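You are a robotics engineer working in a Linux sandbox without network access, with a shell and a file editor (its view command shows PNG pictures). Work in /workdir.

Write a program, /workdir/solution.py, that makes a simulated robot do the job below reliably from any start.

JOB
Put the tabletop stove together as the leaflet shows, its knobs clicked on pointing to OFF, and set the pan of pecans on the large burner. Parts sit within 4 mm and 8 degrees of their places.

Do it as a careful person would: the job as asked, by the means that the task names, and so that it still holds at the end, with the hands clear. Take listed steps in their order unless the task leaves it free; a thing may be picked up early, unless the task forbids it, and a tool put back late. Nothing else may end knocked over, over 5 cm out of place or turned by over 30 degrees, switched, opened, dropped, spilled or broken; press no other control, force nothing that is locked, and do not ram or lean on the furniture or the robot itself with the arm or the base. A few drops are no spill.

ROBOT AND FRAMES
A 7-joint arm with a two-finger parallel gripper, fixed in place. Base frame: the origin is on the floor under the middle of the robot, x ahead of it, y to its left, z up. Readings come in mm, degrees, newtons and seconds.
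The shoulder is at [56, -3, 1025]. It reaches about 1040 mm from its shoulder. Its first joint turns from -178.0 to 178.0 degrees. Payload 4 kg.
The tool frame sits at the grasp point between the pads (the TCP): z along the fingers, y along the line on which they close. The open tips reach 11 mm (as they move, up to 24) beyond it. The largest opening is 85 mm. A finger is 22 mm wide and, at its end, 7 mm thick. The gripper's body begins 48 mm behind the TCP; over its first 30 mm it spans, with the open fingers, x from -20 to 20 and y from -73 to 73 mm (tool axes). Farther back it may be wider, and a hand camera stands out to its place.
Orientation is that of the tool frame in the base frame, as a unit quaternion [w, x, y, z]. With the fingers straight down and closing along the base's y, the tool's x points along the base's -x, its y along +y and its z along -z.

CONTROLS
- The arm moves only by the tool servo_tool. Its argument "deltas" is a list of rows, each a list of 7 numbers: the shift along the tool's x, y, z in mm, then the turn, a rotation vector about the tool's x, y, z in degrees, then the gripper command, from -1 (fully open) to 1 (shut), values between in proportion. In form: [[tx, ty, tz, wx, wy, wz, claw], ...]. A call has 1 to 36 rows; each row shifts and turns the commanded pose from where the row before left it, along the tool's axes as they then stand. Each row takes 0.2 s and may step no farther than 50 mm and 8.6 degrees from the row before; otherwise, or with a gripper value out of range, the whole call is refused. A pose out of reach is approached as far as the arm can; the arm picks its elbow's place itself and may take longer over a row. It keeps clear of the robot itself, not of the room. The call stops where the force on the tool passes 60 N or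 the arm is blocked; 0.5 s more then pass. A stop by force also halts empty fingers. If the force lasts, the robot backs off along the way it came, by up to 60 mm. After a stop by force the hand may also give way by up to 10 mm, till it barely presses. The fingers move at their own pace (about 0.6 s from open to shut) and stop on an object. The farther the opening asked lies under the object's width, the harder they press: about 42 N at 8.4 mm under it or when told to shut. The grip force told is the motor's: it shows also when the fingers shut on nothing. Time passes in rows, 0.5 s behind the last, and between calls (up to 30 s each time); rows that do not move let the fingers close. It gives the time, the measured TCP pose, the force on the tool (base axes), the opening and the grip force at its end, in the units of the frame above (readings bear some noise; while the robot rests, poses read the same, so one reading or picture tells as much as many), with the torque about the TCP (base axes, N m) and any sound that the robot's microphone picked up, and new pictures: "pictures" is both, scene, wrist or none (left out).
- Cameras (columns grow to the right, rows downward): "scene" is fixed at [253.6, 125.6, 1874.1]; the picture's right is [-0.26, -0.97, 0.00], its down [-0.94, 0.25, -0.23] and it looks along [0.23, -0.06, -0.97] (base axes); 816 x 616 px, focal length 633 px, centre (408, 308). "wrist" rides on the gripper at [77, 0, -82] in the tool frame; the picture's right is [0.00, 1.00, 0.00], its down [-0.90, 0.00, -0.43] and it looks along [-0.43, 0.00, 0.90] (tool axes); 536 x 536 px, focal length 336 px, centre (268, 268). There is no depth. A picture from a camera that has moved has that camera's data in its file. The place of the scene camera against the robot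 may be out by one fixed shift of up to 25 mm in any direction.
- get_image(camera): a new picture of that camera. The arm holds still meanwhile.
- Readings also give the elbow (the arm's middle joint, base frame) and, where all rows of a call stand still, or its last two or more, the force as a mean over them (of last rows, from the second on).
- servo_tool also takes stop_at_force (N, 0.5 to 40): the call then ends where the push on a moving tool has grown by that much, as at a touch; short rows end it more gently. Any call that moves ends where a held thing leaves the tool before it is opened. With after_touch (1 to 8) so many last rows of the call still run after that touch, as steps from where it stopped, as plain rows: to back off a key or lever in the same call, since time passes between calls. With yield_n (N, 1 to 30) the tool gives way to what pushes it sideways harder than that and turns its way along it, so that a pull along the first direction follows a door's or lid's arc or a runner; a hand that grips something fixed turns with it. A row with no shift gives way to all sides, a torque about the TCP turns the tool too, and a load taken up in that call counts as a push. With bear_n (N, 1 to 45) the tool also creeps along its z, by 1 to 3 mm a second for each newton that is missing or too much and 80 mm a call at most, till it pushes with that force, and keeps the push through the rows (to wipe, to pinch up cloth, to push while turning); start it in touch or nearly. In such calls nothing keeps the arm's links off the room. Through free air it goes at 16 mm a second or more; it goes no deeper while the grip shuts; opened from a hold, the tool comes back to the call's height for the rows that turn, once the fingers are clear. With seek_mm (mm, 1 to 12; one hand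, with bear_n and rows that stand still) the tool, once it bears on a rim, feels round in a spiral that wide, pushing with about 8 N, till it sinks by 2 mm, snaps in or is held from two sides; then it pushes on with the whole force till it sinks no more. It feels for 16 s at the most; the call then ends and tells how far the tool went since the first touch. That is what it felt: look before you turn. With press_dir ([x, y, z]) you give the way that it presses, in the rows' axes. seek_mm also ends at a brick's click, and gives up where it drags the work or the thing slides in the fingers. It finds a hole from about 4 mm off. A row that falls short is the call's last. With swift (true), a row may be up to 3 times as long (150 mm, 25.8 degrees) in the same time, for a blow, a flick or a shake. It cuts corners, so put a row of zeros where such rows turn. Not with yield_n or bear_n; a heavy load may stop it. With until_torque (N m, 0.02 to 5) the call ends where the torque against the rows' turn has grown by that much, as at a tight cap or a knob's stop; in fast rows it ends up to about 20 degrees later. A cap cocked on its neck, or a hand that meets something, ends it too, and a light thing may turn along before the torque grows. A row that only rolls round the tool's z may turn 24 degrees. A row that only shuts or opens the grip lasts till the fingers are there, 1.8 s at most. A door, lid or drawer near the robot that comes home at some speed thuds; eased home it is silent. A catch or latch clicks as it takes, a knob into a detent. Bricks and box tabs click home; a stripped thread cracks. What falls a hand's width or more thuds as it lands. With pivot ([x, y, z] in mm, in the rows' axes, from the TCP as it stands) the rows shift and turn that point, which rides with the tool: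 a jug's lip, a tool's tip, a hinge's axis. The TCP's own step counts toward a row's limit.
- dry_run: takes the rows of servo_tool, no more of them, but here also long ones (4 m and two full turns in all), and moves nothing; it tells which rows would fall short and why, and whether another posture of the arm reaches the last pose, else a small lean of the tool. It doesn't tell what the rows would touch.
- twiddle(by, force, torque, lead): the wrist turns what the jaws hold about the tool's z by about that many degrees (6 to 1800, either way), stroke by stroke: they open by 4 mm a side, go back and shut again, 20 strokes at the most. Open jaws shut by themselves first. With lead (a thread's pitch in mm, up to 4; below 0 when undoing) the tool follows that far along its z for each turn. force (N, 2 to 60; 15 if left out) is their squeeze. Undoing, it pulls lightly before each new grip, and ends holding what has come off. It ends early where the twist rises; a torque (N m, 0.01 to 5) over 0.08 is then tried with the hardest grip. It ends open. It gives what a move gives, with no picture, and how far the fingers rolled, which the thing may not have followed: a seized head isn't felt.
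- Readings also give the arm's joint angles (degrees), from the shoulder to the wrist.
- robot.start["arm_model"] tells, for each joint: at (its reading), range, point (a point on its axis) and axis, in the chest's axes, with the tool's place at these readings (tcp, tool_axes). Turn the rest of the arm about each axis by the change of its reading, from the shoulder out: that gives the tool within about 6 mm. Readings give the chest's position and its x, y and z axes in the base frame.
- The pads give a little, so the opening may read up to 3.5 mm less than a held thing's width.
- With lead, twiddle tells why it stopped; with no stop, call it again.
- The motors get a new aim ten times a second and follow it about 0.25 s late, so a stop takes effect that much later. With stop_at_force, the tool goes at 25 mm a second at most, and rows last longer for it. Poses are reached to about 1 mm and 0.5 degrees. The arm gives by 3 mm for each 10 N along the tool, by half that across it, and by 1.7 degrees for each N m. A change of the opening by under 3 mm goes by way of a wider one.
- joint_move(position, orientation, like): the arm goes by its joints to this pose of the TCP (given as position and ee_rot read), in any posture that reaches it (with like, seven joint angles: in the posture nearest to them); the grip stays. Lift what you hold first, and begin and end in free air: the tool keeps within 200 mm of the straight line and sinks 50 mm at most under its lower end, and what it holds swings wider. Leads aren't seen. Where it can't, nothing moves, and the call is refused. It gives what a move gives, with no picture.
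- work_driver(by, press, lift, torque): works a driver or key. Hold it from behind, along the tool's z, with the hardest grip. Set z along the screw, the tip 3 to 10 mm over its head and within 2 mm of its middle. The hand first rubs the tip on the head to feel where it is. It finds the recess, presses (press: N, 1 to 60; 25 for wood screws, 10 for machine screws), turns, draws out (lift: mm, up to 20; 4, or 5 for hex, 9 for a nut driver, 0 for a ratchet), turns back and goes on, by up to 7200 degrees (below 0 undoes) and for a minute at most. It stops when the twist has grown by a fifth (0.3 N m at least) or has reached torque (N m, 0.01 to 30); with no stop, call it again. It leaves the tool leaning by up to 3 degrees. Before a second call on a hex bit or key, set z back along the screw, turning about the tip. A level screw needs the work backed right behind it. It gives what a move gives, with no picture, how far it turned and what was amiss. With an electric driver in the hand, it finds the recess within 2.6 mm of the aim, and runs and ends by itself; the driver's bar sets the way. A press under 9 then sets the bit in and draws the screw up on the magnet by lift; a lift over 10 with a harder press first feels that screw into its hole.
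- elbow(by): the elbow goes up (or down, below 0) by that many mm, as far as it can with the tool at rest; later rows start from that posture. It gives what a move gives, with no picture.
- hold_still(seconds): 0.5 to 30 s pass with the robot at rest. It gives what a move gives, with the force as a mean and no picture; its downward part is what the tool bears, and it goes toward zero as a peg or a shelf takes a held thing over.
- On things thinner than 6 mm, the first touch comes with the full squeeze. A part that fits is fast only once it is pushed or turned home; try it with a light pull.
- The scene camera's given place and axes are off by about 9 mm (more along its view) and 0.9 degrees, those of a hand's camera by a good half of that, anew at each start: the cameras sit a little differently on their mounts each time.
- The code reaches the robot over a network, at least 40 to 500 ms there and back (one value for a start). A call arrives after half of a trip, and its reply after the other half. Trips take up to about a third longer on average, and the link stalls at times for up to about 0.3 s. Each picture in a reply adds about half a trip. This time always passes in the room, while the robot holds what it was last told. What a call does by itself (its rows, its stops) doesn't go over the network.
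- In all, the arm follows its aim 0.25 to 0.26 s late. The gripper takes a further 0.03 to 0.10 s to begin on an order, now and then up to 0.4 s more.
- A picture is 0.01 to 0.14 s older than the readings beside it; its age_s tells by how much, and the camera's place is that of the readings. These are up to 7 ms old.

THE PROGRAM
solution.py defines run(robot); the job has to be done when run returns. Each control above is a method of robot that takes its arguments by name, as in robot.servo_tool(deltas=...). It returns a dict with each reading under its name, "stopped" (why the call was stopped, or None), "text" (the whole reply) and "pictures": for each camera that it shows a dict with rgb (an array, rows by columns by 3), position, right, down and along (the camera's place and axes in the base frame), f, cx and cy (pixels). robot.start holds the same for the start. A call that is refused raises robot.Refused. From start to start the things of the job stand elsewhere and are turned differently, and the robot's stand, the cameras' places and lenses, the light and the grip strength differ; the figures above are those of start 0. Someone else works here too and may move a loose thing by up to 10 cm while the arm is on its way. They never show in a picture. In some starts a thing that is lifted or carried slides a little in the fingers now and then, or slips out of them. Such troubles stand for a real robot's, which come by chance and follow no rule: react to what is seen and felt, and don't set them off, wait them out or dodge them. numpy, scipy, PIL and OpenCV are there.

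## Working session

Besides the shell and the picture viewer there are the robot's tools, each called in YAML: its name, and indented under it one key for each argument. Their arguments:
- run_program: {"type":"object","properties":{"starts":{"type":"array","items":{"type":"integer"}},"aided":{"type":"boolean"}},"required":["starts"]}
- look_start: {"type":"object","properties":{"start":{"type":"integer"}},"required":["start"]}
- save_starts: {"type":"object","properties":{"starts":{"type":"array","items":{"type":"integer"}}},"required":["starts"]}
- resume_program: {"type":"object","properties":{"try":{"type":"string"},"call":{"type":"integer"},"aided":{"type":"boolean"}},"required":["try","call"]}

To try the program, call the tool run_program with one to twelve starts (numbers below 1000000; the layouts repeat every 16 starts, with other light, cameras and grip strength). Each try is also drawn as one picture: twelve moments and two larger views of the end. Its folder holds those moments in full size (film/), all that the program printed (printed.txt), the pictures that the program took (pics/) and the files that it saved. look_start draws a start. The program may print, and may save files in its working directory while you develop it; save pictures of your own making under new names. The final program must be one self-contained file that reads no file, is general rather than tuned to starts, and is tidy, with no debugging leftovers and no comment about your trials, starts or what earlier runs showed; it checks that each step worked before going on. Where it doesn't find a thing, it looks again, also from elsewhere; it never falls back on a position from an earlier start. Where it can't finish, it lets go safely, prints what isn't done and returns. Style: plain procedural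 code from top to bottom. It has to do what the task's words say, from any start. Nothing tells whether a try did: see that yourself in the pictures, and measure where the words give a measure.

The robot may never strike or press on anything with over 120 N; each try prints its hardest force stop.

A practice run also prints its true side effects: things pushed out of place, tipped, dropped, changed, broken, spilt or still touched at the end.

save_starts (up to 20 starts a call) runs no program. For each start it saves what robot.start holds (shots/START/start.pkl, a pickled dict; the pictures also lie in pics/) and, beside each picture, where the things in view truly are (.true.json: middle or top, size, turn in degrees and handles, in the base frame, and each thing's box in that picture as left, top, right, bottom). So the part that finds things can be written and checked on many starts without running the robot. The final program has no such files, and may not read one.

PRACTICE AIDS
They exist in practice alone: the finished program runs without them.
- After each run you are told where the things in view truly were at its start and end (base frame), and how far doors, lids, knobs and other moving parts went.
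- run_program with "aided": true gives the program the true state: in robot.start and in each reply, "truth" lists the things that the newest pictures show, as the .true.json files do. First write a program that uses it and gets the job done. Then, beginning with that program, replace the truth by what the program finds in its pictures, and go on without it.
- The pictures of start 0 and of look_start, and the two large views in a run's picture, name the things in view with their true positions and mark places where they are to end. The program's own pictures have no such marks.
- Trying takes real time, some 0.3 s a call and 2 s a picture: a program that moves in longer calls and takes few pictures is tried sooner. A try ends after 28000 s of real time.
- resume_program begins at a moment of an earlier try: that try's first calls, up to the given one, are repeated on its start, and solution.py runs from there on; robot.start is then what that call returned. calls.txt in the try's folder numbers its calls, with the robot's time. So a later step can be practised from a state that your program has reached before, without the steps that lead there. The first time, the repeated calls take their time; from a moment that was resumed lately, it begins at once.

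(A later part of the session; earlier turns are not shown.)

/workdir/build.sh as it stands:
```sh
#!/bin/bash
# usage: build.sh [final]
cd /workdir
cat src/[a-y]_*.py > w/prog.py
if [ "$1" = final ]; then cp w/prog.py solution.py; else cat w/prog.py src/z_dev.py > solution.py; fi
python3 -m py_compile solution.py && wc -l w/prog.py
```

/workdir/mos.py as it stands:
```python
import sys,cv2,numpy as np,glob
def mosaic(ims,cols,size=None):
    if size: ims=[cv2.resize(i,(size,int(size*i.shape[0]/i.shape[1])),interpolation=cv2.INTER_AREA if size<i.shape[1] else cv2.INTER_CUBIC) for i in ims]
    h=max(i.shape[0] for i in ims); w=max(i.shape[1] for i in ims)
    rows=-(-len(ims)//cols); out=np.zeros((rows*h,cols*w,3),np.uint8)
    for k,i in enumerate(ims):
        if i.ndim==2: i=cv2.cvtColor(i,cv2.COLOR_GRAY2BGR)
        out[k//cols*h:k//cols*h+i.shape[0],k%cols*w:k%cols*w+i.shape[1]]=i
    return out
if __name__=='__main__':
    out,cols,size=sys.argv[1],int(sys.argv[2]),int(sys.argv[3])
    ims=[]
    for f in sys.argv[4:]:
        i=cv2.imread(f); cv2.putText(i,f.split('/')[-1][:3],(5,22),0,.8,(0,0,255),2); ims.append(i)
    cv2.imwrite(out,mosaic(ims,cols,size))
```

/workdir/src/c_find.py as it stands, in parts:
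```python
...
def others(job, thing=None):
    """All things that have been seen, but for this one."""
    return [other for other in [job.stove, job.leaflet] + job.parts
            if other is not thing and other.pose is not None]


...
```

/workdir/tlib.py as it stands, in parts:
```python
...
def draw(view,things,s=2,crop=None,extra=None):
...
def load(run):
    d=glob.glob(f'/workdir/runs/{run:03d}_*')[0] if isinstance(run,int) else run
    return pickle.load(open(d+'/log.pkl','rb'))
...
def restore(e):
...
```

```bash
cd /workdir && cat src/e_job.py src/z_dev.py; cat odd.py tlib.py show.py
```

```text
# ---------------------------------------------------------------- looking round

def face_table(job):
    """Brings the arm, elbow up and wrist in mid range, over the table in front of it."""
    hand = viewpoint(job, job.shoulder + (430, -30, 300), 0, 18)
    x, y, z, w = Rotation.from_matrix(hand[:3, :3]).as_quat().tolist()
    take_readings(job, job.robot.joint_move(position=hand[:3, 3].tolist(), orientation=[w, x, y, z],
                                            like=[0, 15, 0, 70, 0, 85, 0]))
    job.aim = job.hand


def find_stove(job):
    """Looks down on the table in front of the robot until the stove shows."""
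    for x, y in ((430, -30), (430, 280), (430, -330), (620, 0)):
        eye = job.shoulder + (x, y, 300)
        view = look(job, eye, 0)
        levels = (job.table + STOVE_HEIGHT,) if job.calibrated else eye[2] - np.array([520, 460, 590])
        if any(spot_stove(job, view, level) for level in levels):
            return
    raise Stuck("the stove was not found")


def fit_mount(job, sights):
    """Fits the camera's place on the hand and the stove's pose to (view, points, pixels)."""
    start = job.stove.pose

    def errors(x):
        place, misses = start @ pose(x[6:9], x[9]), [x[:6] / (1, 1, 1, 0.15, 0.15, 0.15) / 4]
        for view, points, pixels in sights:
            view.camera = view.given @ twist(x[:3], x[3:6])
            misses.append((project(view, apply(place, points)) - pixels).ravel())
        return np.concatenate(misses)

    best = least_squares(errors, np.zeros(10), loss="soft_l1")
    job.mount, job.stove.pose = twist(best.x[:3], best.x[3:6]), start @ pose(best.x[6:9], best.x[9])
    return np.sqrt(np.mean(best.fun ** 2))


def calibrate(job):
    """Measures the stove from all round, and with it how the camera sits on the hand."""
    sights, error = [], np.inf
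    for turn, tilt in ((0, 10), (130, 35), (0, 42), (-130, 35)):
        middle = job.stove.pose[:3, 3]
        yaw = azimuth(job, middle) + turn
        view = look(job, apply(pose(middle, yaw), 290 * ray(90 - tilt)[[0, 2, 1]]), yaw, 25.5 - tilt)
        seen = stove_near(view, job.stove.pose, [], (10, 10, 10, 1, 1, 1))
        if seen.score > KEPT_SHARE:
            points = visible_edges(view, seen, [])[0]
            sights.append((view, points, project(view, apply(seen.pose, points))))
            error = fit_mount(job, sights)
    job.calibrated = len(sights) == 4 and error < 0.8
    job.table = job.stove.pose[2, 3] - STOVE_HEIGHT


def survey(job):
    """Finds the stove, then the leaflet and the parts beside and behind it."""
    for _ in range(3):
        job.mount = np.eye(4)
        find_stove(job)
        calibrate(job)
        if job.calibrated:
            break
    else:
        raise Stuck("the stove could not be measured")
    for x, y, yaw in ((100, -320, -90), (200, 0, 0), (100, 320, 90)):
        view = look(job, job.stove.pose[:3, 3] + (x, y, 420), yaw, 21)
        spot_leaflet(job, view)
        scan(job, view)
    for part in job.parts:
        if not part.sure:
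            search(job, part)
    job.table_points = np.vstack([apply(thing.pose, skin(thing.shape.solids[:1], 20))
                                  for thing in others(job)])


def search(job, part):
    """Looks over the table for a part, beginning where it was last seen."""
    middle = job.stove.pose[:3, 3]
    spots = [middle + (x, y, 300) for x in (-60, 250) for y in (-450, -150, 150, 450)]
    if part.pose is not None:
        spots.append(np.append(part.pose[:2, 3], middle[2] + 300))
        spots.sort(key=lambda spot: np.linalg.norm(spot[:2] - part.pose[:2, 3]))
    for spot in spots:
        scan(job, look(job, spot))
        if part.sure:
            return
    raise Stuck(f"the {part.shape.name} was not found")


def locate(job, part):
    """Measures a part, with its notch, pointer or handle, from right above."""
    for x, y in ((0, 0), (0, 0), (-30, 30), (30, -30), (-30, -30)):
        if not part.sure:
            search(job, part)
        before = part.pose
        view = look(job, before[:3, 3] + (x, y, 170 + 1.4 * part.shape.radius))
        scan(job, view)
        if part.sure and apart(before, part.pose) < 20 and (
                part.shape.period != 360 or turn_to_mark(view, part, covers(job, part))):
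            return
    raise Mishap(f"the {part.shape.name} could not be measured")


# ---------------------------------------------------------------- handling a part

APPROACH = 80.0


def loose_slack(form):
    return 4, 4, 4, 4, 4, 4 if form is GRATE else FIXED


def pick(job, part, grip):
    """Grasps a part, after a last look at it from just above."""
    form, planned = part.shape, part.pose
    gap = hand_room(job, part, planned, grip)[0]
    job.asked_opening = wide_opening(form)
    travel(job, raised(planned @ grip, APPROACH))
    scan(job, take_view(job))
    if not part.sure or apart(planned, part.pose) > 4 or abs(wrap(heading(planned) - heading(part.pose))) > 4:
        raise Mishap(f"the {form.name} has been moved")
    if hand_room(job, part, part.pose, grip)[0] < min(gap - 3, 3):
        raise Mishap(f"something has come too near the {form.name}")
    target = part.pose @ grip
    if feel(job, raised(target, 25), 5, 5) or feel(job, target, 5, 2.5):
        raise Mishap(f"the fingers met something on the way to the {form.name}")
    set_opening(job, 0)
    if not gripping(job, part):
        raise Mishap(f"the fingers did not close on the {form.name}")
    job.held, job.grip = part, inverse(part.pose) @ job.hand
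    job.grip = job.grip @ pose((0, (inverse(job.grip) @ grip)[1, 3], 0))


def measure_held(job, view):
    """Finds how the part now lies in the fingers; tells whether it showed."""
    part, things = job.held, covers(job, job.held)
    tips = job.hand @ pose((0, 0, tip_reach(job.opening) - 6))
    rolls = (-4, 0, 4) if part.shape is PAN else (0,)
    slides = [tips @ twist((x, 0, z), (roll, turn, 0)) @ inverse(tips) @ part.pose
              for x in range(-10, 11, 2) for z in range(-4, 11, 2) for turn in range(-15, 16, 3)
              for roll in rolls]
    fits = [new_thing(part.shape, place) for place in (part.pose, best_pose(view, part, things, slides))]
    for fit in fits:
        fit.score = fit_edges(view, fit, things, loose_slack(part.shape), (5, 3, 2, 1.5))
    fit = fits[int(fits[1].score > fits[0].score + 0.05)]
    if fit.score < KEPT_SHARE:
        return False
    if part.shape is KNOB:
        turn_to_mark(view, fit, things)
    part.pose, job.grip = fit.pose, inverse(fit.pose) @ job.hand
    return True


def bring_above(job, goal):
    """Holds the part level right above its goal, allowing for any slide in the fingers."""
    part = job.held
    above = raised(goal, part.shape.entry + 22)
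    for _ in range(3):
        travel(job, above @ job.grip)
        if not measure_held(job, take_view(job)):
            raise Mishap(f"the {part.shape.name} does not lie right in the fingers")
        if np.abs(steps_of([part.pose, above])).max() < 4:
            break
    if hand_room(job, part, goal, job.grip)[0] < 0.5 or strain(job, goal @ job.grip) > 150:
        raise Mishap(f"the {part.shape.name} has slid too far in the fingers")
    move(job, raised(goal, part.shape.entry + 8) @ job.grip)


def lower(job, goal):
    """Lowers the held part until it bears; gives the height that is left to its goal."""
    part = job.held
    feel(job, raised(goal, -8) @ job.grip, 6 if part.shape.period == 0 else 9, 1.6)
    return part.pose[2, 3] - goal[2, 3]


def release(job):
    part, job.held = job.held, None
    set_opening(job, wide_opening(part.shape))
    move(job, raised(job.aim, APPROACH))


def sits_at(job, view, part, goal):
    """Measures a part that has been let go; tells whether it is at its goal."""
    things = covers(job, part)
    fits = [new_thing(part.shape, place) for place in (goal, part.pose)]
    for fit in fits:
        fit.score = fit_edges(view, fit, things, loose_slack(part.shape), (5, 3, 2, 1.5))
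    fit = max(fits, key=lambda fit: fit.score)
    part.sure = fit.score > KEPT_SHARE
    if not part.sure or (part.shape is KNOB and not turn_to_mark(view, fit, things)):
        return False
    part.pose = fit.pose
    miss = steps_of([goal, fit.pose])[0]
    return np.linalg.norm(miss[:3]) < 2.8 and np.abs(miss[3:]).max() < 4.5


def set_aside(job, goal=None):
    """Puts what the hand holds down on a free spot of the table."""
    part = job.held
    if goal is None:
        goal = best_goal(job, part, job.grip, free_spots(job, part), 150)[0]
    if goal is None:
        raise Stuck(f"there is no room to put the {part.shape.name} down")
    travel(job, raised(goal, 40) @ job.grip)
    feel(job, raised(goal, -10) @ job.grip, 7, 2)
    release(job)
    part.pose = goal


def clear_way(job, part, blocker):
    """Moves a loose part that lies over or against the one that is wanted."""
    if blocker.done or blocker.side is None:
        raise Mishap(f"the {part.shape.name} lies too near the {blocker.shape.name}")
    locate(job, blocker)
    plan = plan_grasp(job, blocker, free_spots(job, blocker))
    if plan is None or hand_room(job, blocker, blocker.pose, plan[0])[0] < 0:
        raise Mishap(f"the {blocker.shape.name} cannot be moved off the {part.shape.name}")
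    pick(job, blocker, plan[0])
    set_aside(job, plan[1])


def take_nearer_twin(job, part):
    """Grates and knobs are alike: lets the one that lies nearer go to this side."""
    seat = seat_of(job, part)
    for twin in job.parts:
        if twin.shape is part.shape and not twin.done and twin.sure and (
                not part.sure or apart(twin.pose, seat) < apart(part.pose, seat)):
            part.pose, part.sure, twin.pose, twin.sure = twin.pose, twin.sure, part.pose, part.sure


def put_in_place(job, part):
    """Takes a part from where it lies to its place and checks that it sits there."""
    form = part.shape
    take_nearer_twin(job, part)
    locate(job, part)
    grip, goal = plan_grasp(job, part, goals_for(job, part))
    gaps = [hand_room(job, part, part.pose, grip),
            room(apply(part.pose, skin(form.solids, 6)) + UP * 8, others(job, part))]
    gap, blocker = min(gaps, key=lambda pair: pair[0])
    if gaps[0][0] < 2 or (gap < 1 and not blocker.done and blocker.side is not None):
        return clear_way(job, part, blocker)
    if strain(job, part.pose @ grip) > 200:
        raise Stuck(f"the {form.name} lies out of reach")

    pick(job, part, grip)
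    for _ in range(3):
        bring_above(job, goal)
        job.heard = ""
        height = lower(job, goal)
        if form is KNOB and "snap" not in job.heard:
            feel(job, raised(job.aim, -8), 14, 0.7)
        if "snap" in job.heard if form is KNOB else height < 3.5:
            break
    else:
        raise Mishap(f"the {form.name} does not go home")
    release(job)
    if not sits_at(job, take_view(job), part, goal):
        raise Mishap(f"the {form.name} does not sit right")
    part.done = True


def free_hand(job):
    """Sets down whatever is held, and lifts the open hand clear."""
    if job.held is not None:
        set_aside(job)
    if job.opening < 20:
        set_opening(job, 30)
    if job.table is not None and job.aim[2, 3] < job.table + 170:
        move(job, raised(job.aim, job.table + 170 - job.aim[2, 3]))


# ---------------------------------------------------------------- the job

def new_job(robot):
    job = SimpleNamespace(robot=robot, held=None, grip=None, heard="", asked_opening=85, table=None,
                          mount=np.eye(4), calibrated=False, wood_warmth=None,
                          stove=new_thing(STOVE), leaflet=new_thing(LEAFLET),
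                          parts=[new_thing(form, side=side) for form, side in STEPS])
    take_readings(job, robot.start)
    job.aim = job.hand
    job.shoulder = np.add(robot.start["chest position"], robot.start["arm_model"]["point"][0]) \
        * (1, 1, 0) + UP * robot.start["chest position"][2]
    job.lens = inverse(job.hand) @ camera_pose(robot.start["pictures"]["wrist"])
    job.hand_points = {form.name: np.vstack([hand_points(form.width), hand_points(wide_opening(form))])
                       for form, _ in STEPS}
    return job


def run(robot):
    job = new_job(robot)
    try:
        face_table(job)
        survey(job)
        for part in job.parts:
            for _ in range(8):
                try:
                    put_in_place(job, part)
                except Mishap as mishap:
                    print(f"Again: {mishap}.")
                    free_hand(job)
                if part.done:
                    break
            else:
                raise Stuck(f"the {part.shape.name} could not be put in its place")
        move(job, raised(job.aim, 100))
        print("The stove is together and the pan stands on the large burner.")
    except (Stuck, Mishap) as trouble:
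        print(f"Stopped: {trouble}.")


# ================================================================ development hooks (not in the final file)
import pickle as _pk, time as _tm, sys as _sy
np.set_printoptions(precision=1, suppress=True, linewidth=200)
_D = SimpleNamespace(job=None, views=[], n=0, t=0, truth=None, calls=[])

_log = []
_print = print
def print(*a):
    _log.append(' '.join(map(str, a)))
    if not _log[-1].startswith('   '): _print(*a)

def _wrap(name, show=None):
    f = globals()[name]
    def g(*a, **k):
        r = f(*a, **k)
        if show:
            m = show(r, *a, **k)
            if m: print(f'   [{_D.n} t={_D.t:.0f} v{len(_D.views)-1}] {name}', m)
        return r
    globals()[name] = g

def _p(P): return None if P is None else f'{P[:3,3]} h{heading(P):.1f} l{lean(P):.1f}'

class _Rec:
    def __init__(s, robot): s._r = robot; s.start = robot.start; s.Refused = robot.Refused
    def __getattr__(s, name):
        def call(**k):
            r = getattr(s._r, name)(**k); _D.n += 1; _D.t = r.get('t', _D.t)
            _D.calls.append((name, k, {q: v for q, v in r.items() if q != 'pictures'}))
            if r.get('stopped') and 'as much as was asked' not in r['stopped'] or r.get('heard'):
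                print(f'   [{_D.n} t={_D.t:.0f}] !', r.get('stopped'), r.get('heard'), r.get('position'), r.get('opening'), r.get('contact_force'))
            if name == 'get_image':
                j = _D.job
                _D.views.append(dict(pic=r['pictures']['wrist'], truth=r.get('truth'), n=_D.n, caller=[_sy._getframe(i).f_code.co_name for i in range(2, 7)],
                    state=_pk.dumps({q: v for q, v in vars(j).items() if q not in ('robot', 'hand_points', 'stove', 'leaflet', 'parts', 'held')}),
                    things=[(t.shape.name, t.side, t.pose, t.sure, t.done, t is j.held) for t in [j.stove, j.leaflet] + j.parts]))
            return r
        return call

def _nj(r, *a): _D.job = r
_wrap('new_job', _nj)
_wrap('calibrate', lambda r, j: f'{_p(j.stove.pose)} mount {j.mount[:3,3]} {j.calibrated}')
_wrap('fit_mount', lambda r, j, s: f'{r:.2f} {len(s)}')
_wrap('survey', lambda r, j: '\n' + '\n'.join(f'      {t.shape.name} {_p(t.pose)} {t.score:.2f}' for t in [j.leaflet] + j.parts))
_wrap('search', lambda r, j, p: f'{p.shape.name} {_p(p.pose)}')
_wrap('plan_grasp', lambda r, j, p, g: r and f'{p.shape.name} {_p(p.pose)} pick {hand_angles(j, p.pose @ r[0])} room {hand_room(j, p, p.pose, r[0])[0]:.0f} strain {strain(j, p.pose @ r[0]):.0f} | place {hand_angles(j, r[1] @ r[0])} room {hand_room(j, p, r[1], r[0])[0]:.0f} strain {strain(j, r[1] @ r[0]):.0f}')
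def _pk_(r, j, p, g): _D.grip = g
_wrap('pick', _pk_)
_wrap('measure_held', lambda r, j, v: f'{r} slide {steps_of([inverse(_D.grip), inverse(j.grip)])[0]} op {j.opening}')
_wrap('lower', lambda r, j, g: f'{r:.1f} off {steps_of([g, j.held.pose])[0]} {j.heard}')
_wrap('sits_at', lambda r, j, v, p, g: f'{r} {steps_of([g, p.pose])[0]} sure {p.sure}')
_wrap('set_aside', lambda r, j, *a: 'done')
_run = run

def run(robot):
    t0 = _tm.process_time()
    try:
        _run(_Rec(robot))
    finally:
        print('calls', _D.n, 'views', len(_D.views), 'sim time', _D.t, 'cpu', round(_tm.process_time() - t0))
        open('dev.txt', 'w').write('\n'.join(_log) + '\n')
        _pk.dump(dict(views=_D.views, calls=_D.calls), open('log.pkl', 'wb'))
import sys,glob,re,os,numpy as np
for d in sorted(glob.glob(f'/workdir/runs/{int(sys.argv[1]):03d}_*')):
    print('==',d.split('/')[-1]); part=''
    for l in open(d+('/dev.txt' if os.path.exists(d+'/dev.txt') else '/printed.txt')):
        l=l.rstrip(); m=re.search(r'plan_grasp (.*?) \[',l)
        if m: part=m.group(1)
        show=not l.startswith('   ') and not l.startswith('The stove') and not l.startswith('calls') or ' search ' in l or (' ! ' in l and 'snap' not in l) or 'False' in l or 'set_aside' in l
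        m=re.search(r'slide \[(.*?)\]',l)
        if m and len(sys.argv)>2:
            v=np.array(m.group(1).split(),float); show|=bool(abs(v[:5]).max()>float(sys.argv[2]))
        m=re.search(r'lower (\S+)',l)
        if m: show|=abs(float(m.group(1)))>2.5
        if show: print(f'{part[:18]:18s}',l.strip()[:170])
import sys,pickle,time,numpy as np,cv2
sys.path.insert(0,'/workdir/w')
from prog import *
from mos import mosaic
np.set_printoptions(precision=2,suppress=True,linewidth=200)
def newjob():
    job=SimpleNamespace(mount=np.eye(4),calibrated=False,wood_warmth=None,held=None,table=None,opening=85)
    job.stove=new_thing(STOVE); job.leaflet=new_thing(LEAFLET)
    job.parts=[new_thing(f,None,s) for f,s in STEPS]
    return job
def logview(job,l):
    q=l['ee_rot']; job.hand=pose(l['position']); job.hand[:3,:3]=Rotation.from_quat([q[1],q[2],q[3],q[0]]).as_matrix(); job.opening=l['opening']
    return make_view(job,l['pic'])
def draw(view,things,s=2,crop=None,extra=None):
    im=cv2.resize(np.clip(view.rgb,0,255).astype(np.uint8)[...,::-1],None,fx=s,fy=s,interpolation=cv2.INTER_CUBIC)
    allp=[]
    for t in things:
        if t.pose is None: continue
        if t.shape.edges is None: P=skin(t.shape.solids,10)
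        else:
            P=visible_edges(view,t,[o for o in things if o.pose is not None])[0]
            if t.shape is STOVE: P=np.vstack([P,STOVE.rim[:,:3]])
        if len(P)==0: continue
        uv=project(view,apply(t.pose,P)); 
        if crop is t: allp=uv
        for q in uv:
            if abs(q).max()<2000: cv2.circle(im,tuple(int(v) for v in((q+.5)*s-.5)*8),7,(0,0,255),-1,cv2.LINE_AA,3)
    if crop is not None and len(allp):
        lo=np.clip(allp.min(0)-20,0,535)*s; hi=np.clip(allp.max(0)+20,0,535)*s
        im=im[int(lo[1]):int(hi[1]),int(lo[0]):int(hi[0])]
    return im

def calib(job,L,n):
    V=[logview(job,l) for l in L[:n]]
    x=[x for x in L[0]['truth'] if 'tabletop' in x['name']][0]
    job.stove.pose=pose((*x['centre'][:2],806),x['yaw']+90); job.stove.sure=True
    ms=(4,4,4,.5,.5,.5)
    fit_edges(V,job.stove,[],(10,10,10,1e-3,1e-3,2),(10,6),edges=np.vstack([STOVE.rim,STOVE.edges]),mount_slack=ms)
    fit_edges(V,job.stove,[],(10,10,10,1e-3,1e-3,2),(4,2,1.5),mount_slack=ms)
    job.mount=inverse(V[0].given)@V[0].camera; job.calibrated=True; job.table=job.stove.pose[2,3]-66
def truth_pose(t):
    n=t['name']; c=np.array(t['centre'],float); y=t['yaw']
    if 'pan' in n: c=c-57.5*ray(y)
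    if 'base' in n: y-=90
    if 'knob' in n or 'tabletop' in n: y+=90
    return pose((c[0],c[1],t['foot_top_z'][0]+(66 if 'tabletop' in n else 0)),y)
def compare(part,truth):
    T=[truth_pose(t) for t in truth if t['name'].endswith(part.shape.name)]
    if not T: return None
    P=min(T,key=lambda P:apart(P,part.pose)); per=getattr(part.shape,'period',360)
    return np.array([*(part.pose[:3,3]-P[:3,3]),wrap(heading(part.pose)-heading(P),per) if per else 0])
import glob
def load(run):
    d=glob.glob(f'/workdir/runs/{run:03d}_*')[0] if isinstance(run,int) else run
    return pickle.load(open(d+'/log.pkl','rb'))
FORMS={f.name:f for f in [STOVE,LEAFLET]+[f for f,_ in STEPS]}
def restore(e):
    job=SimpleNamespace(**pickle.loads(e['state'])); T=[]; job.held=None
    for n,side,P,sure,done,held in e['things']:
        t=new_thing(FORMS[n],P,side); t.sure=sure; t.done=done; T.append(t)
        if held: job.held=t
    job.stove,job.leaflet,job.parts=T[0],T[1],T[2:]
    job.hand_points={form.name: np.vstack([hand_points(form.width), hand_points(wide_opening(form))]) for form,_ in STEPS}
    return job,make_view(job,e['pic'])
from tlib import *
# show.py run cols size idx...
L=load(int(sys.argv[1]))['views']; ims=[]
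for i in map(int,sys.argv[4:]):
    job,v=restore(L[i]); im=draw(v,others(job),2 if int(sys.argv[3])>540 else 1); cv2.putText(im,f"{i} {L[i]['caller'][:2]}",(4,16),0,.5,(0,255,0)); ims.append(im)
cv2.imwrite('w/o.png',mosaic(ims,int(sys.argv[2]),int(sys.argv[3])))
```

```bash
cd /workdir && ./build.sh && python3 odd.py 10 5 && nproc && ls runs runs/010_start1
```

```text
1209 w/prog.py
== 010_start1
large flame ring   [55 t=168] ! stopped in row 12: the held thing left the tool; the commanded pose is now the measured one None [500.7, 398.1, 872.4] 0.1 [-1.5, -0.4, -0.2]
large flame ring   Again: the large flame ring has slipped out of the fingers.
large flame ring   [59 t=175 v18] search large flame ring [487.2 426.2 739.5] h-0.0 l0.0
grate              [128 t=349] ! stopped in row 9: the held thing left the tool; the commanded pose is now the measured one None [672.3, 239.0, 894.7] 0.1 [0.0, 0.8, 0.4]
grate              Again: the grate has slipped out of the fingers.
grate              [149 t=401 v41] search grate [721.  249.9 739.5] h12.0 l0.0
grate              [160 t=433 v44] measure_held True slide [-1.   0.5 -5.8 -0.3  2.  -0.2] op 49.1
grate              [164 t=437 v45] measure_held True slide [-0.8  0.8 -5.6 -0.2  2.  -0.2] op 49.1
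knob               [192 t=502 v52] search knob [ 610.9 -349.2  739.5] h-0.0 l0.0
pan                [223 t=572 v60] measure_held True slide [-3.2 -5.2  2.8 -1.7  1.6  0.2] op 5.9
pan                [225 t=576 v60] lower 6.3 off [ 1.  -1.   6.3  0.4 -0.5 -0.1]
== 010_start2
                   [24 t=106 v11] search large flame ring [457.2 509.7 740.3] h-0.0 l0.0
grate              [142 t=421] ! stopped in row 13: the held thing left the tool; the commanded pose is now the measured one thud [606.5, 323.5, 942.3] 0.1 [0.7, -0.3, -0.3]
grate              Again: the grate has slipped out of the fingers.
grate              [146 t=428 v42] search grate [620.7 361.9 740.3] h69.1 l0.0
pan                [208 t=583 v58] measure_held True slide [-4.7  1.5 -6.  -0.4  3.8  0.1] op 5.3
pan                [212 t=587 v59] measure_held True slide [-4.9  1.1 -7.6 -0.5  4.4  0.1] op 5.3
pan                [214 t=592 v59] lower -3.7 off [-0.4 -0.1 -3.7  0.1  0.1  0. ]
== 010_start3
== 010_start4
pan                [187 t=561 v51] measure_held True slide [ 4.3 -1.6 -8.4 -2.3 -2.3 -0.3] op 5.2
pan                [191 t=567 v52] measure_held True slide [ 4.8 -3.  -7.9 -3.1 -2.6 -0.3] op 5.2
== 010_start5
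                   [18 t=79 v8] search small flame ring [ 439.7 -512.6  740.5] h0.0 l0.0
grate              Again: the fingers did not close on the grate.
grate              [145 t=438] ! stopped in row 10: the held thing left the tool; the commanded pose is now the measured one None [659.9, -486.5, 923.6] 0.0 [0.6, 0.0, 0.4]
grate              Again: the grate has slipped out of the fingers.
grate              [149 t=444 v42] search grate [ 683.1 -479.3  740.5] h28.9 l0.0
pan                [219 t=616 v60] measure_held True slide [-5.2 -4.7 -5.2 -1.   4.6 -0.2] op 5.7
== 010_start6
large burner base  Again: the fingers met something on the way to the large burner base.
knob               [169 t=459 v48] search knob [ 365.5 -591.9  740.7] h0.0 l0.0
knob               [173 t=469 v50] search knob [ 365.1 -592.3  740.7] h0.0 l0.0
pan                [200 t=538 v57] measure_held True slide [-0.4  4.5 -9.   4.3  1.5  0.1] op 5.9
pan                [204 t=542 v58] measure_held True slide [-0.7  4.7 -8.8  4.3  1.7  0.2] op 5.9
pan                [206 t=548 v58] lower -4.5 off [-0.4  0.4 -4.5  0.1  0.1 -0.2]
== 010_start7
knob               [155 t=413 v43] lower -2.8 off [-1.5 -1.  -2.8  0.2  0.   0.2] snap
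== 010_start8
knob               [162 t=449 v45] search knob [ 528.  -193.4  739.8] h-0.0 l0.0
pan                [194 t=528 v53] measure_held False slide [-0.1  0.1  0.2  0.  -0.1 -0.1] op 7.0
pan                Again: the pan does not lie right in the fingers.
pan                [199 t=547 v53] set_aside done
2
runs:
002_start2
003_start6
004_start7
005_start9
006_start5
007_start5
008_start0
009_start0
010_start1
010_start2
010_start3
010_start4
010_start5
010_start6
010_start7
010_start8

runs/010_start1:
calls.txt
film
film.png
log.pkl
pics
printed.txt
solution.py
```

run_program:
  starts: [9,10,11,12,13,14,15]
  aided: true

```text
start 9: the program ran to its end; ended at 555 s after 198 calls; force stops 0; side effects: none; picture: runs/011_start9/film.png
truly, at the start (base frame, mm): tabletop stove middle [427.0, -82.0, 787.0], turned -87.0 degrees; large burner base middle [434.0, 218.0, 753.0], turned -87.0 degrees; large flame ring middle [456.0, 364.0, 749.0], turned -180.0 degrees; large burner cap middle [368.0, 323.0, 747.0], turned 155.0 degrees; burner grate middle [612.0, 353.0, 769.0], turned -159.0 degrees; small burner base middle [447.0, -365.0, 753.0], turned 170.0 degrees; small flame ring middle [452.0, -489.0, 749.0], turned 157.0 degrees; small burner cap middle [289.0, -427.0, 747.0], turned 31.0 degrees; burner grate middle [631.0, -443.0, 769.0], turned -107.0 degrees; pecan pan middle [703.0, -148.0, 781.0], turned -98.0 degrees; stove knob middle [286.0, 255.0, 752.0], turned 96.0 degrees; stove knob middle [285.0, -550.0, 752.0], turned 60.0 degrees
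truly, at the end (base frame, mm): tabletop stove middle [427.0, -82.0, 787.0], turned -87.0 degrees; burner grate middle [462.0, 21.0, 835.0], turned 93.0 degrees; small burner base middle [471.0, -180.0, 819.0], turned -87.0 degrees; small flame ring middle [471.0, -180.0, 835.0], turned -156.0 degrees; small burner cap middle [471.0, -181.0, 845.0], turned 63.0 degrees; burner grate middle [470.0, -180.0, 835.0], turned 2.0 degrees; pecan pan middle [491.0, 69.0, 905.0], turned 62.0 degrees; stove knob middle [325.0, 14.0, 821.0], turned -88.0 degrees; stove knob middle [334.0, -186.0, 821.0], turned -88.0 degrees
Again: the fingers met something on the way to the grate.
The stove is together and the pan stands on the large burner.
calls 198 views 56 sim time 554.7 cpu 68

start 10: the program ran to its end; ended at 607 s after 230 calls; force stops 0; side effects: none; picture: runs/011_start10/film.png
truly, at the start (base frame, mm): tabletop stove middle [439.0, -18.0, 787.0], turned -89.0 degrees; large burner base middle [402.0, 256.0, 753.0], turned -99.0 degrees; large flame ring middle [402.0, 373.0, 749.0], turned 70.0 degrees; large burner cap middle [318.0, 401.0, 747.0], turned 90.0 degrees; burner grate middle [569.0, 328.0, 769.0], turned 24.0 degrees; small burner base middle [323.0, -319.0, 753.0], turned -96.0 degrees; small flame ring middle [448.0, -495.0, 749.0], turned -23.0 degrees; small burner cap middle [424.0, -414.0, 747.0], turned 5.0 degrees; burner grate middle [557.0, -364.0, 769.0], turned -89.0 degrees; pecan pan middle [753.0, -105.0, 781.0], turned 52.0 degrees; stove knob middle [308.0, 239.0, 752.0], turned -113.0 degrees; stove knob middle [413.0, -269.0, 752.0], turned -151.0 degrees
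truly, at the end (base frame, mm): tabletop stove middle [439.0, -18.0, 787.0], turned -89.0 degrees; large burner base middle [477.0, 82.0, 819.0], turned -90.0 degrees; large flame ring middle [478.0, 83.0, 835.0], turned 56.0 degrees; large burner cap middle [478.0, 83.0, 845.0], turned 46.0 degrees; burner grate middle [477.0, 82.0, 835.0], turned 1.0 degrees; small burner base middle [481.0, -118.0, 819.0], turned -89.0 degrees; small flame ring middle [482.0, -118.0, 835.0], turned 53.0 degrees; small burner cap middle [482.0, -118.0, 845.0], turned 5.0 degrees; burner grate middle [480.0, -119.0, 835.0], turned -89.0 degrees; pecan pan middle [537.0, 366.0, 781.0], turned 62.0 degrees; stove knob middle [340.0, 81.0, 821.0], turned -89.0 degrees; stove knob middle [343.0, -119.0, 821.0], turned -91.0 degrees; stove leaflet middle [798.0, 301.0, 873.0], turned -92.0 degrees
Again: the pan does not lie right in the fingers.
Again: the pan does not lie right in the fingers.
Again: the pan does not lie right in the fingers.
Stopped: the pan has slipped out of the fingers.
calls 230 views 63 sim time 607.0 cpu 87

start 11: the program ran to its end; ended at 620 s after 242 calls; force stops 0; side effects: none; picture: runs/011_start11/film.png
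truly, at the start (base frame, mm): tabletop stove middle [425.0, -17.0, 787.0], turned -89.0 degrees; large burner base middle [413.0, 278.0, 753.0], turned -116.0 degrees; large flame ring middle [382.0, 416.0, 749.0], turned -26.0 degrees; large burner cap middle [286.0, 391.0, 747.0], turned 176.0 degrees; burner grate middle [591.0, 406.0, 769.0], turned 67.0 degrees; small burner base middle [346.0, -335.0, 753.0], turned 97.0 degrees; small flame ring middle [476.0, -447.0, 749.0], turned -46.0 degrees; small burner cap middle [522.0, -298.0, 747.0], turned -116.0 degrees; burner grate middle [686.0, -388.0, 769.0], turned -83.0 degrees; pecan pan middle [704.0, -137.0, 781.0], turned -69.0 degrees; stove knob middle [305.0, 270.0, 752.0], turned -113.0 degrees; stove knob middle [367.0, -454.0, 752.0], turned -54.0 degrees
truly, at the end (base frame, mm): tabletop stove middle [425.0, -17.0, 787.0], turned -89.0 degrees; burner grate middle [463.0, 85.0, 835.0], turned 1.0 degrees; small burner base middle [468.0, -116.0, 819.0], turned -88.0 degrees; small flame ring middle [468.0, -116.0, 835.0], turned -16.0 degrees; small burner cap middle [468.0, -117.0, 845.0], turned -84.0 degrees; burner grate middle [468.0, -116.0, 835.0], turned -89.0 degrees; pecan pan middle [490.0, 134.0, 905.0], turned 62.0 degrees; stove knob middle [326.0, 81.0, 821.0], turned -87.0 degrees; stove knob middle [330.0, -119.0, 821.0], turned -92.0 degrees
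Again: the large flame ring has slipped out of the fingers.
Again: the large burner cap has slipped out of the fingers.
Again: the pan does not lie right in the fingers.
The stove is together and the pan stands on the large burner.
calls 242 views 66 sim time 619.9 cpu 75

start 12: the program ran to its end; ended at 593 s after 234 calls; force stops 0; side effects: none; picture: runs/011_start12/film.png
truly, at the start (base frame, mm): tabletop stove middle [416.0, -65.0, 787.0], turned -90.0 degrees; large burner base middle [411.0, 226.0, 753.0], turned -98.0 degrees; large flame ring middle [397.0, 362.0, 749.0], turned 15.0 degrees; large burner cap middle [288.0, 322.0, 747.0], turned 163.0 degrees; burner grate middle [567.0, 305.0, 769.0], turned -174.0 degrees; small flame ring middle [380.0, -472.0, 749.0], turned -96.0 degrees; small burner cap middle [332.0, -551.0, 747.0], turned -163.0 degrees; burner grate middle [577.0, -465.0, 769.0], turned 40.0 degrees; pecan pan middle [675.0, -168.0, 781.0], turned 88.0 degrees; stove knob middle [271.0, 191.0, 752.0], turned 83.0 degrees; stove knob middle [300.0, -373.0, 752.0], turned -76.0 degrees
truly, at the end (base frame, mm): tabletop stove middle [416.0, -65.0, 787.0], turned -90.0 degrees; burner grate middle [455.0, 35.0, 835.0], turned -180.0 degrees; small burner base middle [457.0, -165.0, 819.0], turned -90.0 degrees; small flame ring middle [456.0, -164.0, 835.0], turned 16.0 degrees; small burner cap middle [457.0, -165.0, 845.0], turned -118.0 degrees; burner grate middle [458.0, -164.0, 835.0], turned 1.0 degrees; pecan pan middle [481.0, 88.0, 905.0], turned 63.0 degrees; stove knob middle [318.0, 34.0, 821.0], turned -88.0 degrees; stove knob middle [320.0, -166.0, 821.0], turned -91.0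 degrees
Again: the fingers did not close on the small flame ring.
Again: the pan does not go home.
The stove is together and the pan stands on the large burner.
calls 234 views 64 sim time 592.8 cpu 71

start 13: the program ran to its end; ended at 546 s after 230 calls; force stops 0; side effects: none; picture: runs/011_start13/film.png
truly, at the start (base frame, mm): tabletop stove middle [580.0, -25.0, 787.0], turned -90.0 degrees; large burner base middle [558.0, 278.0, 753.0], turned -95.0 degrees; large flame ring middle [573.0, 378.0, 749.0], turned -10.0 degrees; large burner cap middle [453.0, 273.0, 747.0], turned -97.0 degrees; burner grate middle [714.0, 297.0, 769.0], turned -82.0 degrees; small burner base middle [596.0, -326.0, 753.0], turned -131.0 degrees; small flame ring middle [552.0, -423.0, 749.0], turned 13.0 degrees; small burner cap middle [451.0, -338.0, 747.0], turned -38.0 degrees; burner grate middle [795.0, -364.0, 769.0], turned 167.0 degrees; pecan pan middle [898.0, -146.0, 781.0], turned -18.0 degrees; stove knob middle [486.0, 379.0, 752.0], turned -166.0 degrees; stove knob middle [470.0, -267.0, 752.0], turned -77.0 degrees
truly, at the end (base frame, mm): tabletop stove middle [580.0, -25.0, 787.0], turned -90.0 degrees; burner grate middle [620.0, 75.0, 835.0], turned -180.0 degrees; burner grate middle [620.0, -125.0, 835.0], turned -180.0 degrees; pecan pan middle [648.0, 126.0, 905.0], turned 61.0 degrees; stove knob middle [483.0, 75.0, 821.0], turned -88.0 degrees; stove knob middle [483.0, -125.0, 821.0], turned -94.0 degrees
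The stove is together and the pan stands on the large burner.
calls 230 views 66 sim time 545.7 cpu 72

start 14: the program ran to its end; ended at 96 s after 30 calls; force stops 0; side effects: none; picture: runs/011_start14/film.png
truly, at the start (base frame, mm): tabletop stove middle [480.0, 25.0, 787.0], turned -90.0 degrees; large burner base middle [438.0, 302.0, 753.0], turned -85.0 degrees; large flame ring middle [461.0, 507.0, 749.0], turned -14.0 degrees; large burner cap middle [327.0, 482.0, 747.0], turned 160.0 degrees; burner grate middle [639.0, 383.0, 769.0], turned 163.0 degrees; small burner base middle [511.0, -267.0, 753.0], turned -177.0 degrees; small flame ring middle [425.0, -414.0, 749.0], turned -3.0 degrees; small burner cap middle [542.0, -463.0, 747.0], turned -100.0 degrees; burner grate middle [675.0, -302.0, 769.0], turned 19.0 degrees; pecan pan middle [743.0, -55.0, 781.0], turned -89.0 degrees; stove knob middle [460.0, 428.0, 752.0], turned -116.0 degrees; stove knob middle [357.0, -426.0, 752.0], turned 15.0 degrees
truly, at the end (base frame, mm): tabletop stove middle [480.0, 25.0, 787.0], turned -90.0 degrees; large burner base middle [438.0, 302.0, 753.0], turned -85.0 degrees; large flame ring middle [461.0, 507.0, 749.0], turned -14.0 degrees; large burner cap middle [327.0, 482.0, 747.0], turned 160.0 degrees; burner grate middle [639.0, 383.0, 769.0], turned 163.0 degrees; small burner base middle [511.0, -267.0, 753.0], turned -177.0 degrees; small flame ring middle [425.0, -414.0, 749.0], turned -3.0 degrees; burner grate middle [675.0, -302.0, 769.0], turned 19.0 degrees; pecan pan middle [743.0, -55.0, 781.0], turned -89.0 degrees; stove knob middle [460.0, 428.0, 752.0], turned -116.0 degrees; stove knob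 middle [357.0, -426.0, 752.0], turned 15.0 degrees
Stopped: the stove could not be measured.
calls 30 views 15 sim time 95.6 cpu 8

start 15: the program ran to its end; ended at 591 s after 219 calls; force stops 0; side effects: none; picture: runs/011_start15/film.png
truly, at the start (base frame, mm): tabletop stove middle [425.0, -68.0, 787.0], turned -91.0 degrees; large burner base middle [404.0, 206.0, 753.0], turned -95.0 degrees; large flame ring middle [440.0, 361.0, 749.0], turned 86.0 degrees; large burner cap middle [356.0, 317.0, 747.0], turned 100.0 degrees; burner grate middle [598.0, 309.0, 769.0], turned 45.0 degrees; small burner base middle [314.0, -445.0, 753.0], turned -180.0 degrees; small flame ring middle [520.0, -482.0, 749.0], turned 29.0 degrees; small burner cap middle [431.0, -431.0, 747.0], turned -164.0 degrees; burner grate middle [677.0, -437.0, 769.0], turned 92.0 degrees; pecan pan middle [724.0, -217.0, 781.0], turned 5.0 degrees; stove knob middle [285.0, 208.0, 752.0], turned -71.0 degrees; stove knob middle [530.0, -333.0, 752.0], turned -29.0 degrees
truly, at the end (base frame, mm): tabletop stove middle [425.0, -68.0, 787.0], turned -91.0 degrees; burner grate middle [468.0, 31.0, 835.0], turned -1.0 degrees; small burner base middle [464.0, -168.0, 819.0], turned -91.0 degrees; small flame ring middle [464.0, -168.0, 835.0], turned 59.0 degrees; small burner cap middle [464.0, -168.0, 845.0], turned -136.0 degrees; burner grate middle [464.0, -169.0, 835.0], turned 179.0 degrees; pecan pan middle [496.0, 82.0, 905.0], turned 60.0 degrees; stove knob middle [331.0, 35.0, 821.0], turned -89.0 degrees; stove knob middle [326.0, -165.0, 821.0], turned -90.0 degrees
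Again: the grate does not lie right in the fingers.
The stove is together and the pan stands on the large burner.
calls 219 views 58 sim time 590.5 cpu 69
```

```bash
cd /workdir && python3 odd.py 11 5; cat runs/011_start14/dev.txt; tail -32 runs/011_start10/dev.txt
```

```text
== 011_start10
                   [28 t=109 v13] search pan [ 718.1 -150.6  740.4] h52.6 l0.0
pan                [197 t=517 v56] measure_held False slide [-0.6  0.8 -0.3  0.3  0.1  0.3] op 7.5
pan                Again: the pan does not lie right in the fingers.
pan                [202 t=535 v56] set_aside done
pan                [213 t=558 v59] measure_held False slide [ 0.5 -0.5 -0.5 -0.   0.1 -0.2] op 5.8
pan                Again: the pan does not lie right in the fingers.
pan                [218 t=576 v59] set_aside done
pan                [229 t=600 v62] measure_held False slide [-0.  -0.2 -0.9  0.   0.2  0.2] op 5.3
pan                Again: the pan does not lie right in the fingers.
pan                [230 t=607] ! stopped in row 19: the held thing left the tool; the commanded pose is now the measured one thud [485.6, 382.1, 945.0] 0.1 [-1.0, 0.2, 0.8]
pan                Stopped: the pan has slipped out of the fingers.
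== 011_start11
large flame ring   [55 t=167] ! stopped in row 10: the held thing left the tool; the commanded pose is now the measured one None [382.8, 417.2, 856.3] 0.0 [-0.3, 0.2, 0.5]
large flame ring   Again: the large flame ring has slipped out of the fingers.
large flame ring   [59 t=174 v18] search large flame ring [373.8 426.3 740.7] h0.0 l0.0
large burner cap   [97 t=271] ! stopped in row 9: the held thing left the tool; the commanded pose is now the measured one None [287.1, 390.7, 847.9] 0.0 [0.3, -0.6, 0.7]
large burner cap   Again: the large burner cap has slipped out of the fingers.
large burner cap   [101 t=278 v29] search large burner cap [278.9 391.6 740.7] h-0.0 l0.0
knob               [185 t=486 v51] search knob [ 367.1 -452.3  740.7] h-0.0 l0.0
pan                [212 t=552 v59] measure_held True slide [ 3.6 -2.9 -9.1 -3.  -3.9 -0.2] op 7.0
pan                [216 t=556 v60] measure_held False slide [ 3.6 -2.9 -9.1 -3.  -3.9 -0.2] op 7.0
pan                Again: the pan does not lie right in the fingers.
pan                [221 t=576 v60] set_aside done
== 011_start12
small flame ring   Again: the fingers did not close on the small flame ring.
pan                [196 t=514 v54] lower 4.2 off [ 0.8 -0.   4.2 -0.8  0.4  0.1]
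pan                [200 t=520 v55] lower 3.5 off [ 0.2 -0.3  3.5 -0.2 -0.  -0.2]
pan                [204 t=526 v56] lower 4.7 off [-0.6 -0.4  4.7 -0.3  0.5  0.2]
pan                Again: the pan does not go home.
pan                [210 t=546 v56] set_aside done
pan                [224 t=576 v61] measure_held True slide [-5.3  0.9 -3.8 -1.3  3.1 -0.4] op 5.5
pan                [228 t=580 v62] measure_held True slide [-5.9  0.6 -3.4 -1.4  3.3 -0.4] op 5.5
== 011_start13
                   [18 t=67 v8] search small flame ring [ 551.2 -423.7  739.7] h0.0 l0.0
knob               [165 t=426 v47] search knob [ 469.1 -267.5  739.7] h0.0 l0.0
knob               [171 t=437 v49] search knob [ 468.9 -267.3  739.7] h0.0 l0.0
pan                [204 t=508 v59] measure_held True slide [-11.    3.1   7.2   2.6   5.8   2.3] op 7.4
pan                [206 t=510 v60] measure_held True slide [-11.2   4.7   7.9   4.    6.1   2.3] op 7.4
pan                [208 t=515 v60] lower 7.5 off [ 4.  -1.9  7.5  1.  -0.6 -0.3]
pan                [211 t=518 v61] measure_held True slide [-19.7   3.5   8.2   3.4  14.1   3.3] op 7.1
pan                [215 t=522 v62] measure_held True slide [-19.9   3.8   8.    3.5  14.4   3.3] op 7.1
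pan                [217 t=527 v62] lower 12.1 off [ 3.9 -0.2 12.1  1.3 -0.4 -0.4]
pan                [220 t=529 v63] measure_held True slide [-23.5  -0.7  -2.3  -1.2  15.2   4.5] op 7.0
pan                [224 t=534 v64] measure_held True slide [-22.8  -0.7  -3.2  -1.5  14.3   4.5] op 7.0
== 011_start14
                   [10 t=32 v4] calibrate [480.3  25.  805.8] h0.0 l0.0 mount [-4.4 -3.4 -8.7] False
                   [20 t=64 v9] calibrate [480.6  24.9 805. ] h-0.1 l0.0 mount [-3.7 -3.5 -8. ] False
                   [30 t=96 v14] calibrate [480.3  24.9 806.2] h-0.2 l0.0 mount [-3.9 -3.  -9.3] False
                   Stopped: the stove could not be measured.
== 011_start15
                   [18 t=71 v8] search small flame ring [ 519.7 -479.7  740.6] h-0.0 l0.0
grate              [137 t=390 v39] measure_held False slide [ 0.3 -0.2 -0.4 -0.1  0.2 -0.1] op 49.2
grate              Again: the grate does not lie right in the fingers.
grate              [143 t=412 v39] set_aside done
== 011_start9
                   [18 t=70 v8] search small flame ring [ 451.6 -489.7  740.1] h-0.0 l0.0
grate              Again: the fingers met something on the way to the grate.
   [4 t=13 v1] fit_mount 0.02 1
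   [6 t=20 v2] fit_mount 0.12 2
   [10 t=32 v4] fit_mount 0.14 3
   [10 t=32 v4] calibrate [480.3  25.  805.8] h0.0 l0.0 mount [-4.4 -3.4 -8.7] False
   [14 t=45 v6] fit_mount 0.03 1
   [16 t=51 v7] fit_mount 0.12 2
   [20 t=64 v9] fit_mount 0.13 3
   [20 t=64 v9] calibrate [480.6  24.9 805. ] h-0.1 l0.0 mount [-3.7 -3.5 -8. ] False
   [24 t=76 v11] fit_mount 0.02 1
   [26 t=83 v12] fit_mount 0.13 2
   [30 t=96 v14] fit_mount 0.13 3
   [30 t=96 v14] calibrate [480.3  24.9 806.2] h-0.2 l0.0 mount [-3.9 -3.  -9.3] False
Stopped: the stove could not be measured.
calls 30 views 15 sim time 95.6 cpu 8
   [121 t=340 v38] plan_grasp grate [569.6 328.2 740.4] h24.0 l0.0 pick [-3.6 -0.  -0. ] room 54 strain 0 | place [-2.9  0.   0. ] room 91 strain 0
   [130 t=363 v40] measure_held True slide [-0.4  0.8  0.7 -0.1  0.1  0.1] op 48.7
   [132 t=368 v40] lower 0.1 off [-0.6 -0.3  0.1  0.  -0.1 -0.1] 
   [135 t=372 v41] sits_at True [-0.6 -0.7 -0.4  0.1 -0.  -0. ] sure True
   [137 t=377 v42] plan_grasp grate [ 557.7 -363.3  740.4] h1.1 l0.0 pick [33. -0. -0.] room 47 strain 1 | place [9.5 0.  0. ] room 26 strain 0
   [146 t=400 v44] measure_held True slide [-0.3  0.8 -0.9  0.6 -0.4 -0. ] op 48.5
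   [148 t=405 v44] lower 0.5 off [0.6 0.5 0.5 0.  0.1 0.1] 
   [151 t=409 v45] sits_at True [ 0.7  0.4 -0.  -0.2  0.1  0. ] sure True
   [154 t=416 v46] plan_grasp knob [307.4 239.7 740.4] h-22.6 l0.0 pick [-106.7    0.    -0. ] room 26 strain 3 | place [-55.   0.   0.] room 14 strain 2
   [163 t=438 v48] measure_held True slide [ 1.5 -0.4  0.6 -1.  -0.7 -0.9] op 37.6
   [165 t=445] ! stopped in row 19: the force on the tool changed by as much as was asked; the commanded pose now lies on the row's line, as far along as the tool got snap [339.5, 81.2, 836.0] 37.6 [0.3, 0.5, 0.6]
   [165 t=445 v48] lower -0.5 off [ 0.1  0.7 -0.5 -0.1 -0.  -0. ] snap
   [168 t=449 v49] sits_at True [ 0.   0.9 -0.2  0.8  0.4  2.4] sure True
   [171 t=457 v50] plan_grasp knob [ 412.6 -268.5  740.4] h-58.6 l0.0 pick [-41. -10.   0.] room 26 strain 4 | place [  3.7 -10.    0. ] room 16 strain 3
   [182 t=481 v52] measure_held True slide [-1.4  1.1 -1.9 -0.7 -0.9 -0.7] op 37.4
   [184 t=487] ! stopped in row 18: the force on the tool changed by as much as was asked; the commanded pose now lies on the row's line, as far along as the tool got snap [347.7, -120.9, 838.6] 37.4 [-4.6, -1.3, -0.2]
   [184 t=487 v52] lower -1.8 off [-2.3  1.2 -1.8  0.1  0.4  0. ] snap
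   [187 t=491 v53] sits_at True [-0.9  0.6 -0.6 -0.4  0.1 -1.3] sure True
   [189 t=497 v54] plan_grasp pan [ 718.  -150.6  740.4] h52.6 l0.0 pick [14.9 -0.  -5.5] room 100 strain 0 | place [-4.4  0.  -5.5] room 100 strain 0
   [197 t=517 v56] measure_held False slide [-0.6  0.8 -0.3  0.3  0.1  0.3] op 7.5
Again: the pan does not lie right in the fingers.
   [202 t=535 v56] set_aside done
   [205 t=539 v57] plan_grasp pan [517.4 322.  740.4] h64.4 l0.0 pick [-7.6 -0.  -5.5] room 100 strain 0 | place [10.8  0.  -5.5] room 100 strain 0
   [213 t=558 v59] measure_held False slide [ 0.5 -0.5 -0.5 -0.   0.1 -0.2] op 5.8
Again: the pan does not lie right in the fingers.
   [218 t=576 v59] set_aside done
   [221 t=581 v60] plan_grasp pan [518.  325.7 740.4] h63.3 l0.0 pick [-9.  -0.  -5.5] room 100 strain 0 | place [10.8  0.  -5.5] room 100 strain 0
   [229 t=600 v62] measure_held False slide [-0.  -0.2 -0.9  0.   0.2  0.2] op 5.3
Again: the pan does not lie right in the fingers.
   [230 t=607] ! stopped in row 19: the held thing left the tool; the commanded pose is now the measured one thud [485.6, 382.1, 945.0] 0.1 [-1.0, 0.2, 0.8]
Stopped: the pan has slipped out of the fingers.
calls 230 views 63 sim time 607.0 cpu 87
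```

```bash
cd /workdir && cat > show.py <<'E'
from tlib import *
# show.py rundir cols size idx...
L=load('/workdir/runs/'+sys.argv[1])['views']; ims=[]
for i in map(int,sys.argv[4:]):
    job,v=restore(L[i]); im=draw(v,others(job),2 if int(sys.argv[3])>540 else 1); cv2.putText(im,f"{i} {L[i]['caller'][:2]}",(4,16),0,.5,(0,255,0)); ims.append(im)
cv2.imwrite('w/o.png',mosaic(ims,int(sys.argv[2]),int(sys.argv[3])))
E
python3 show.py 011_start14 3 500 0 1 2 3 4 5
```

```text
(no output)
```

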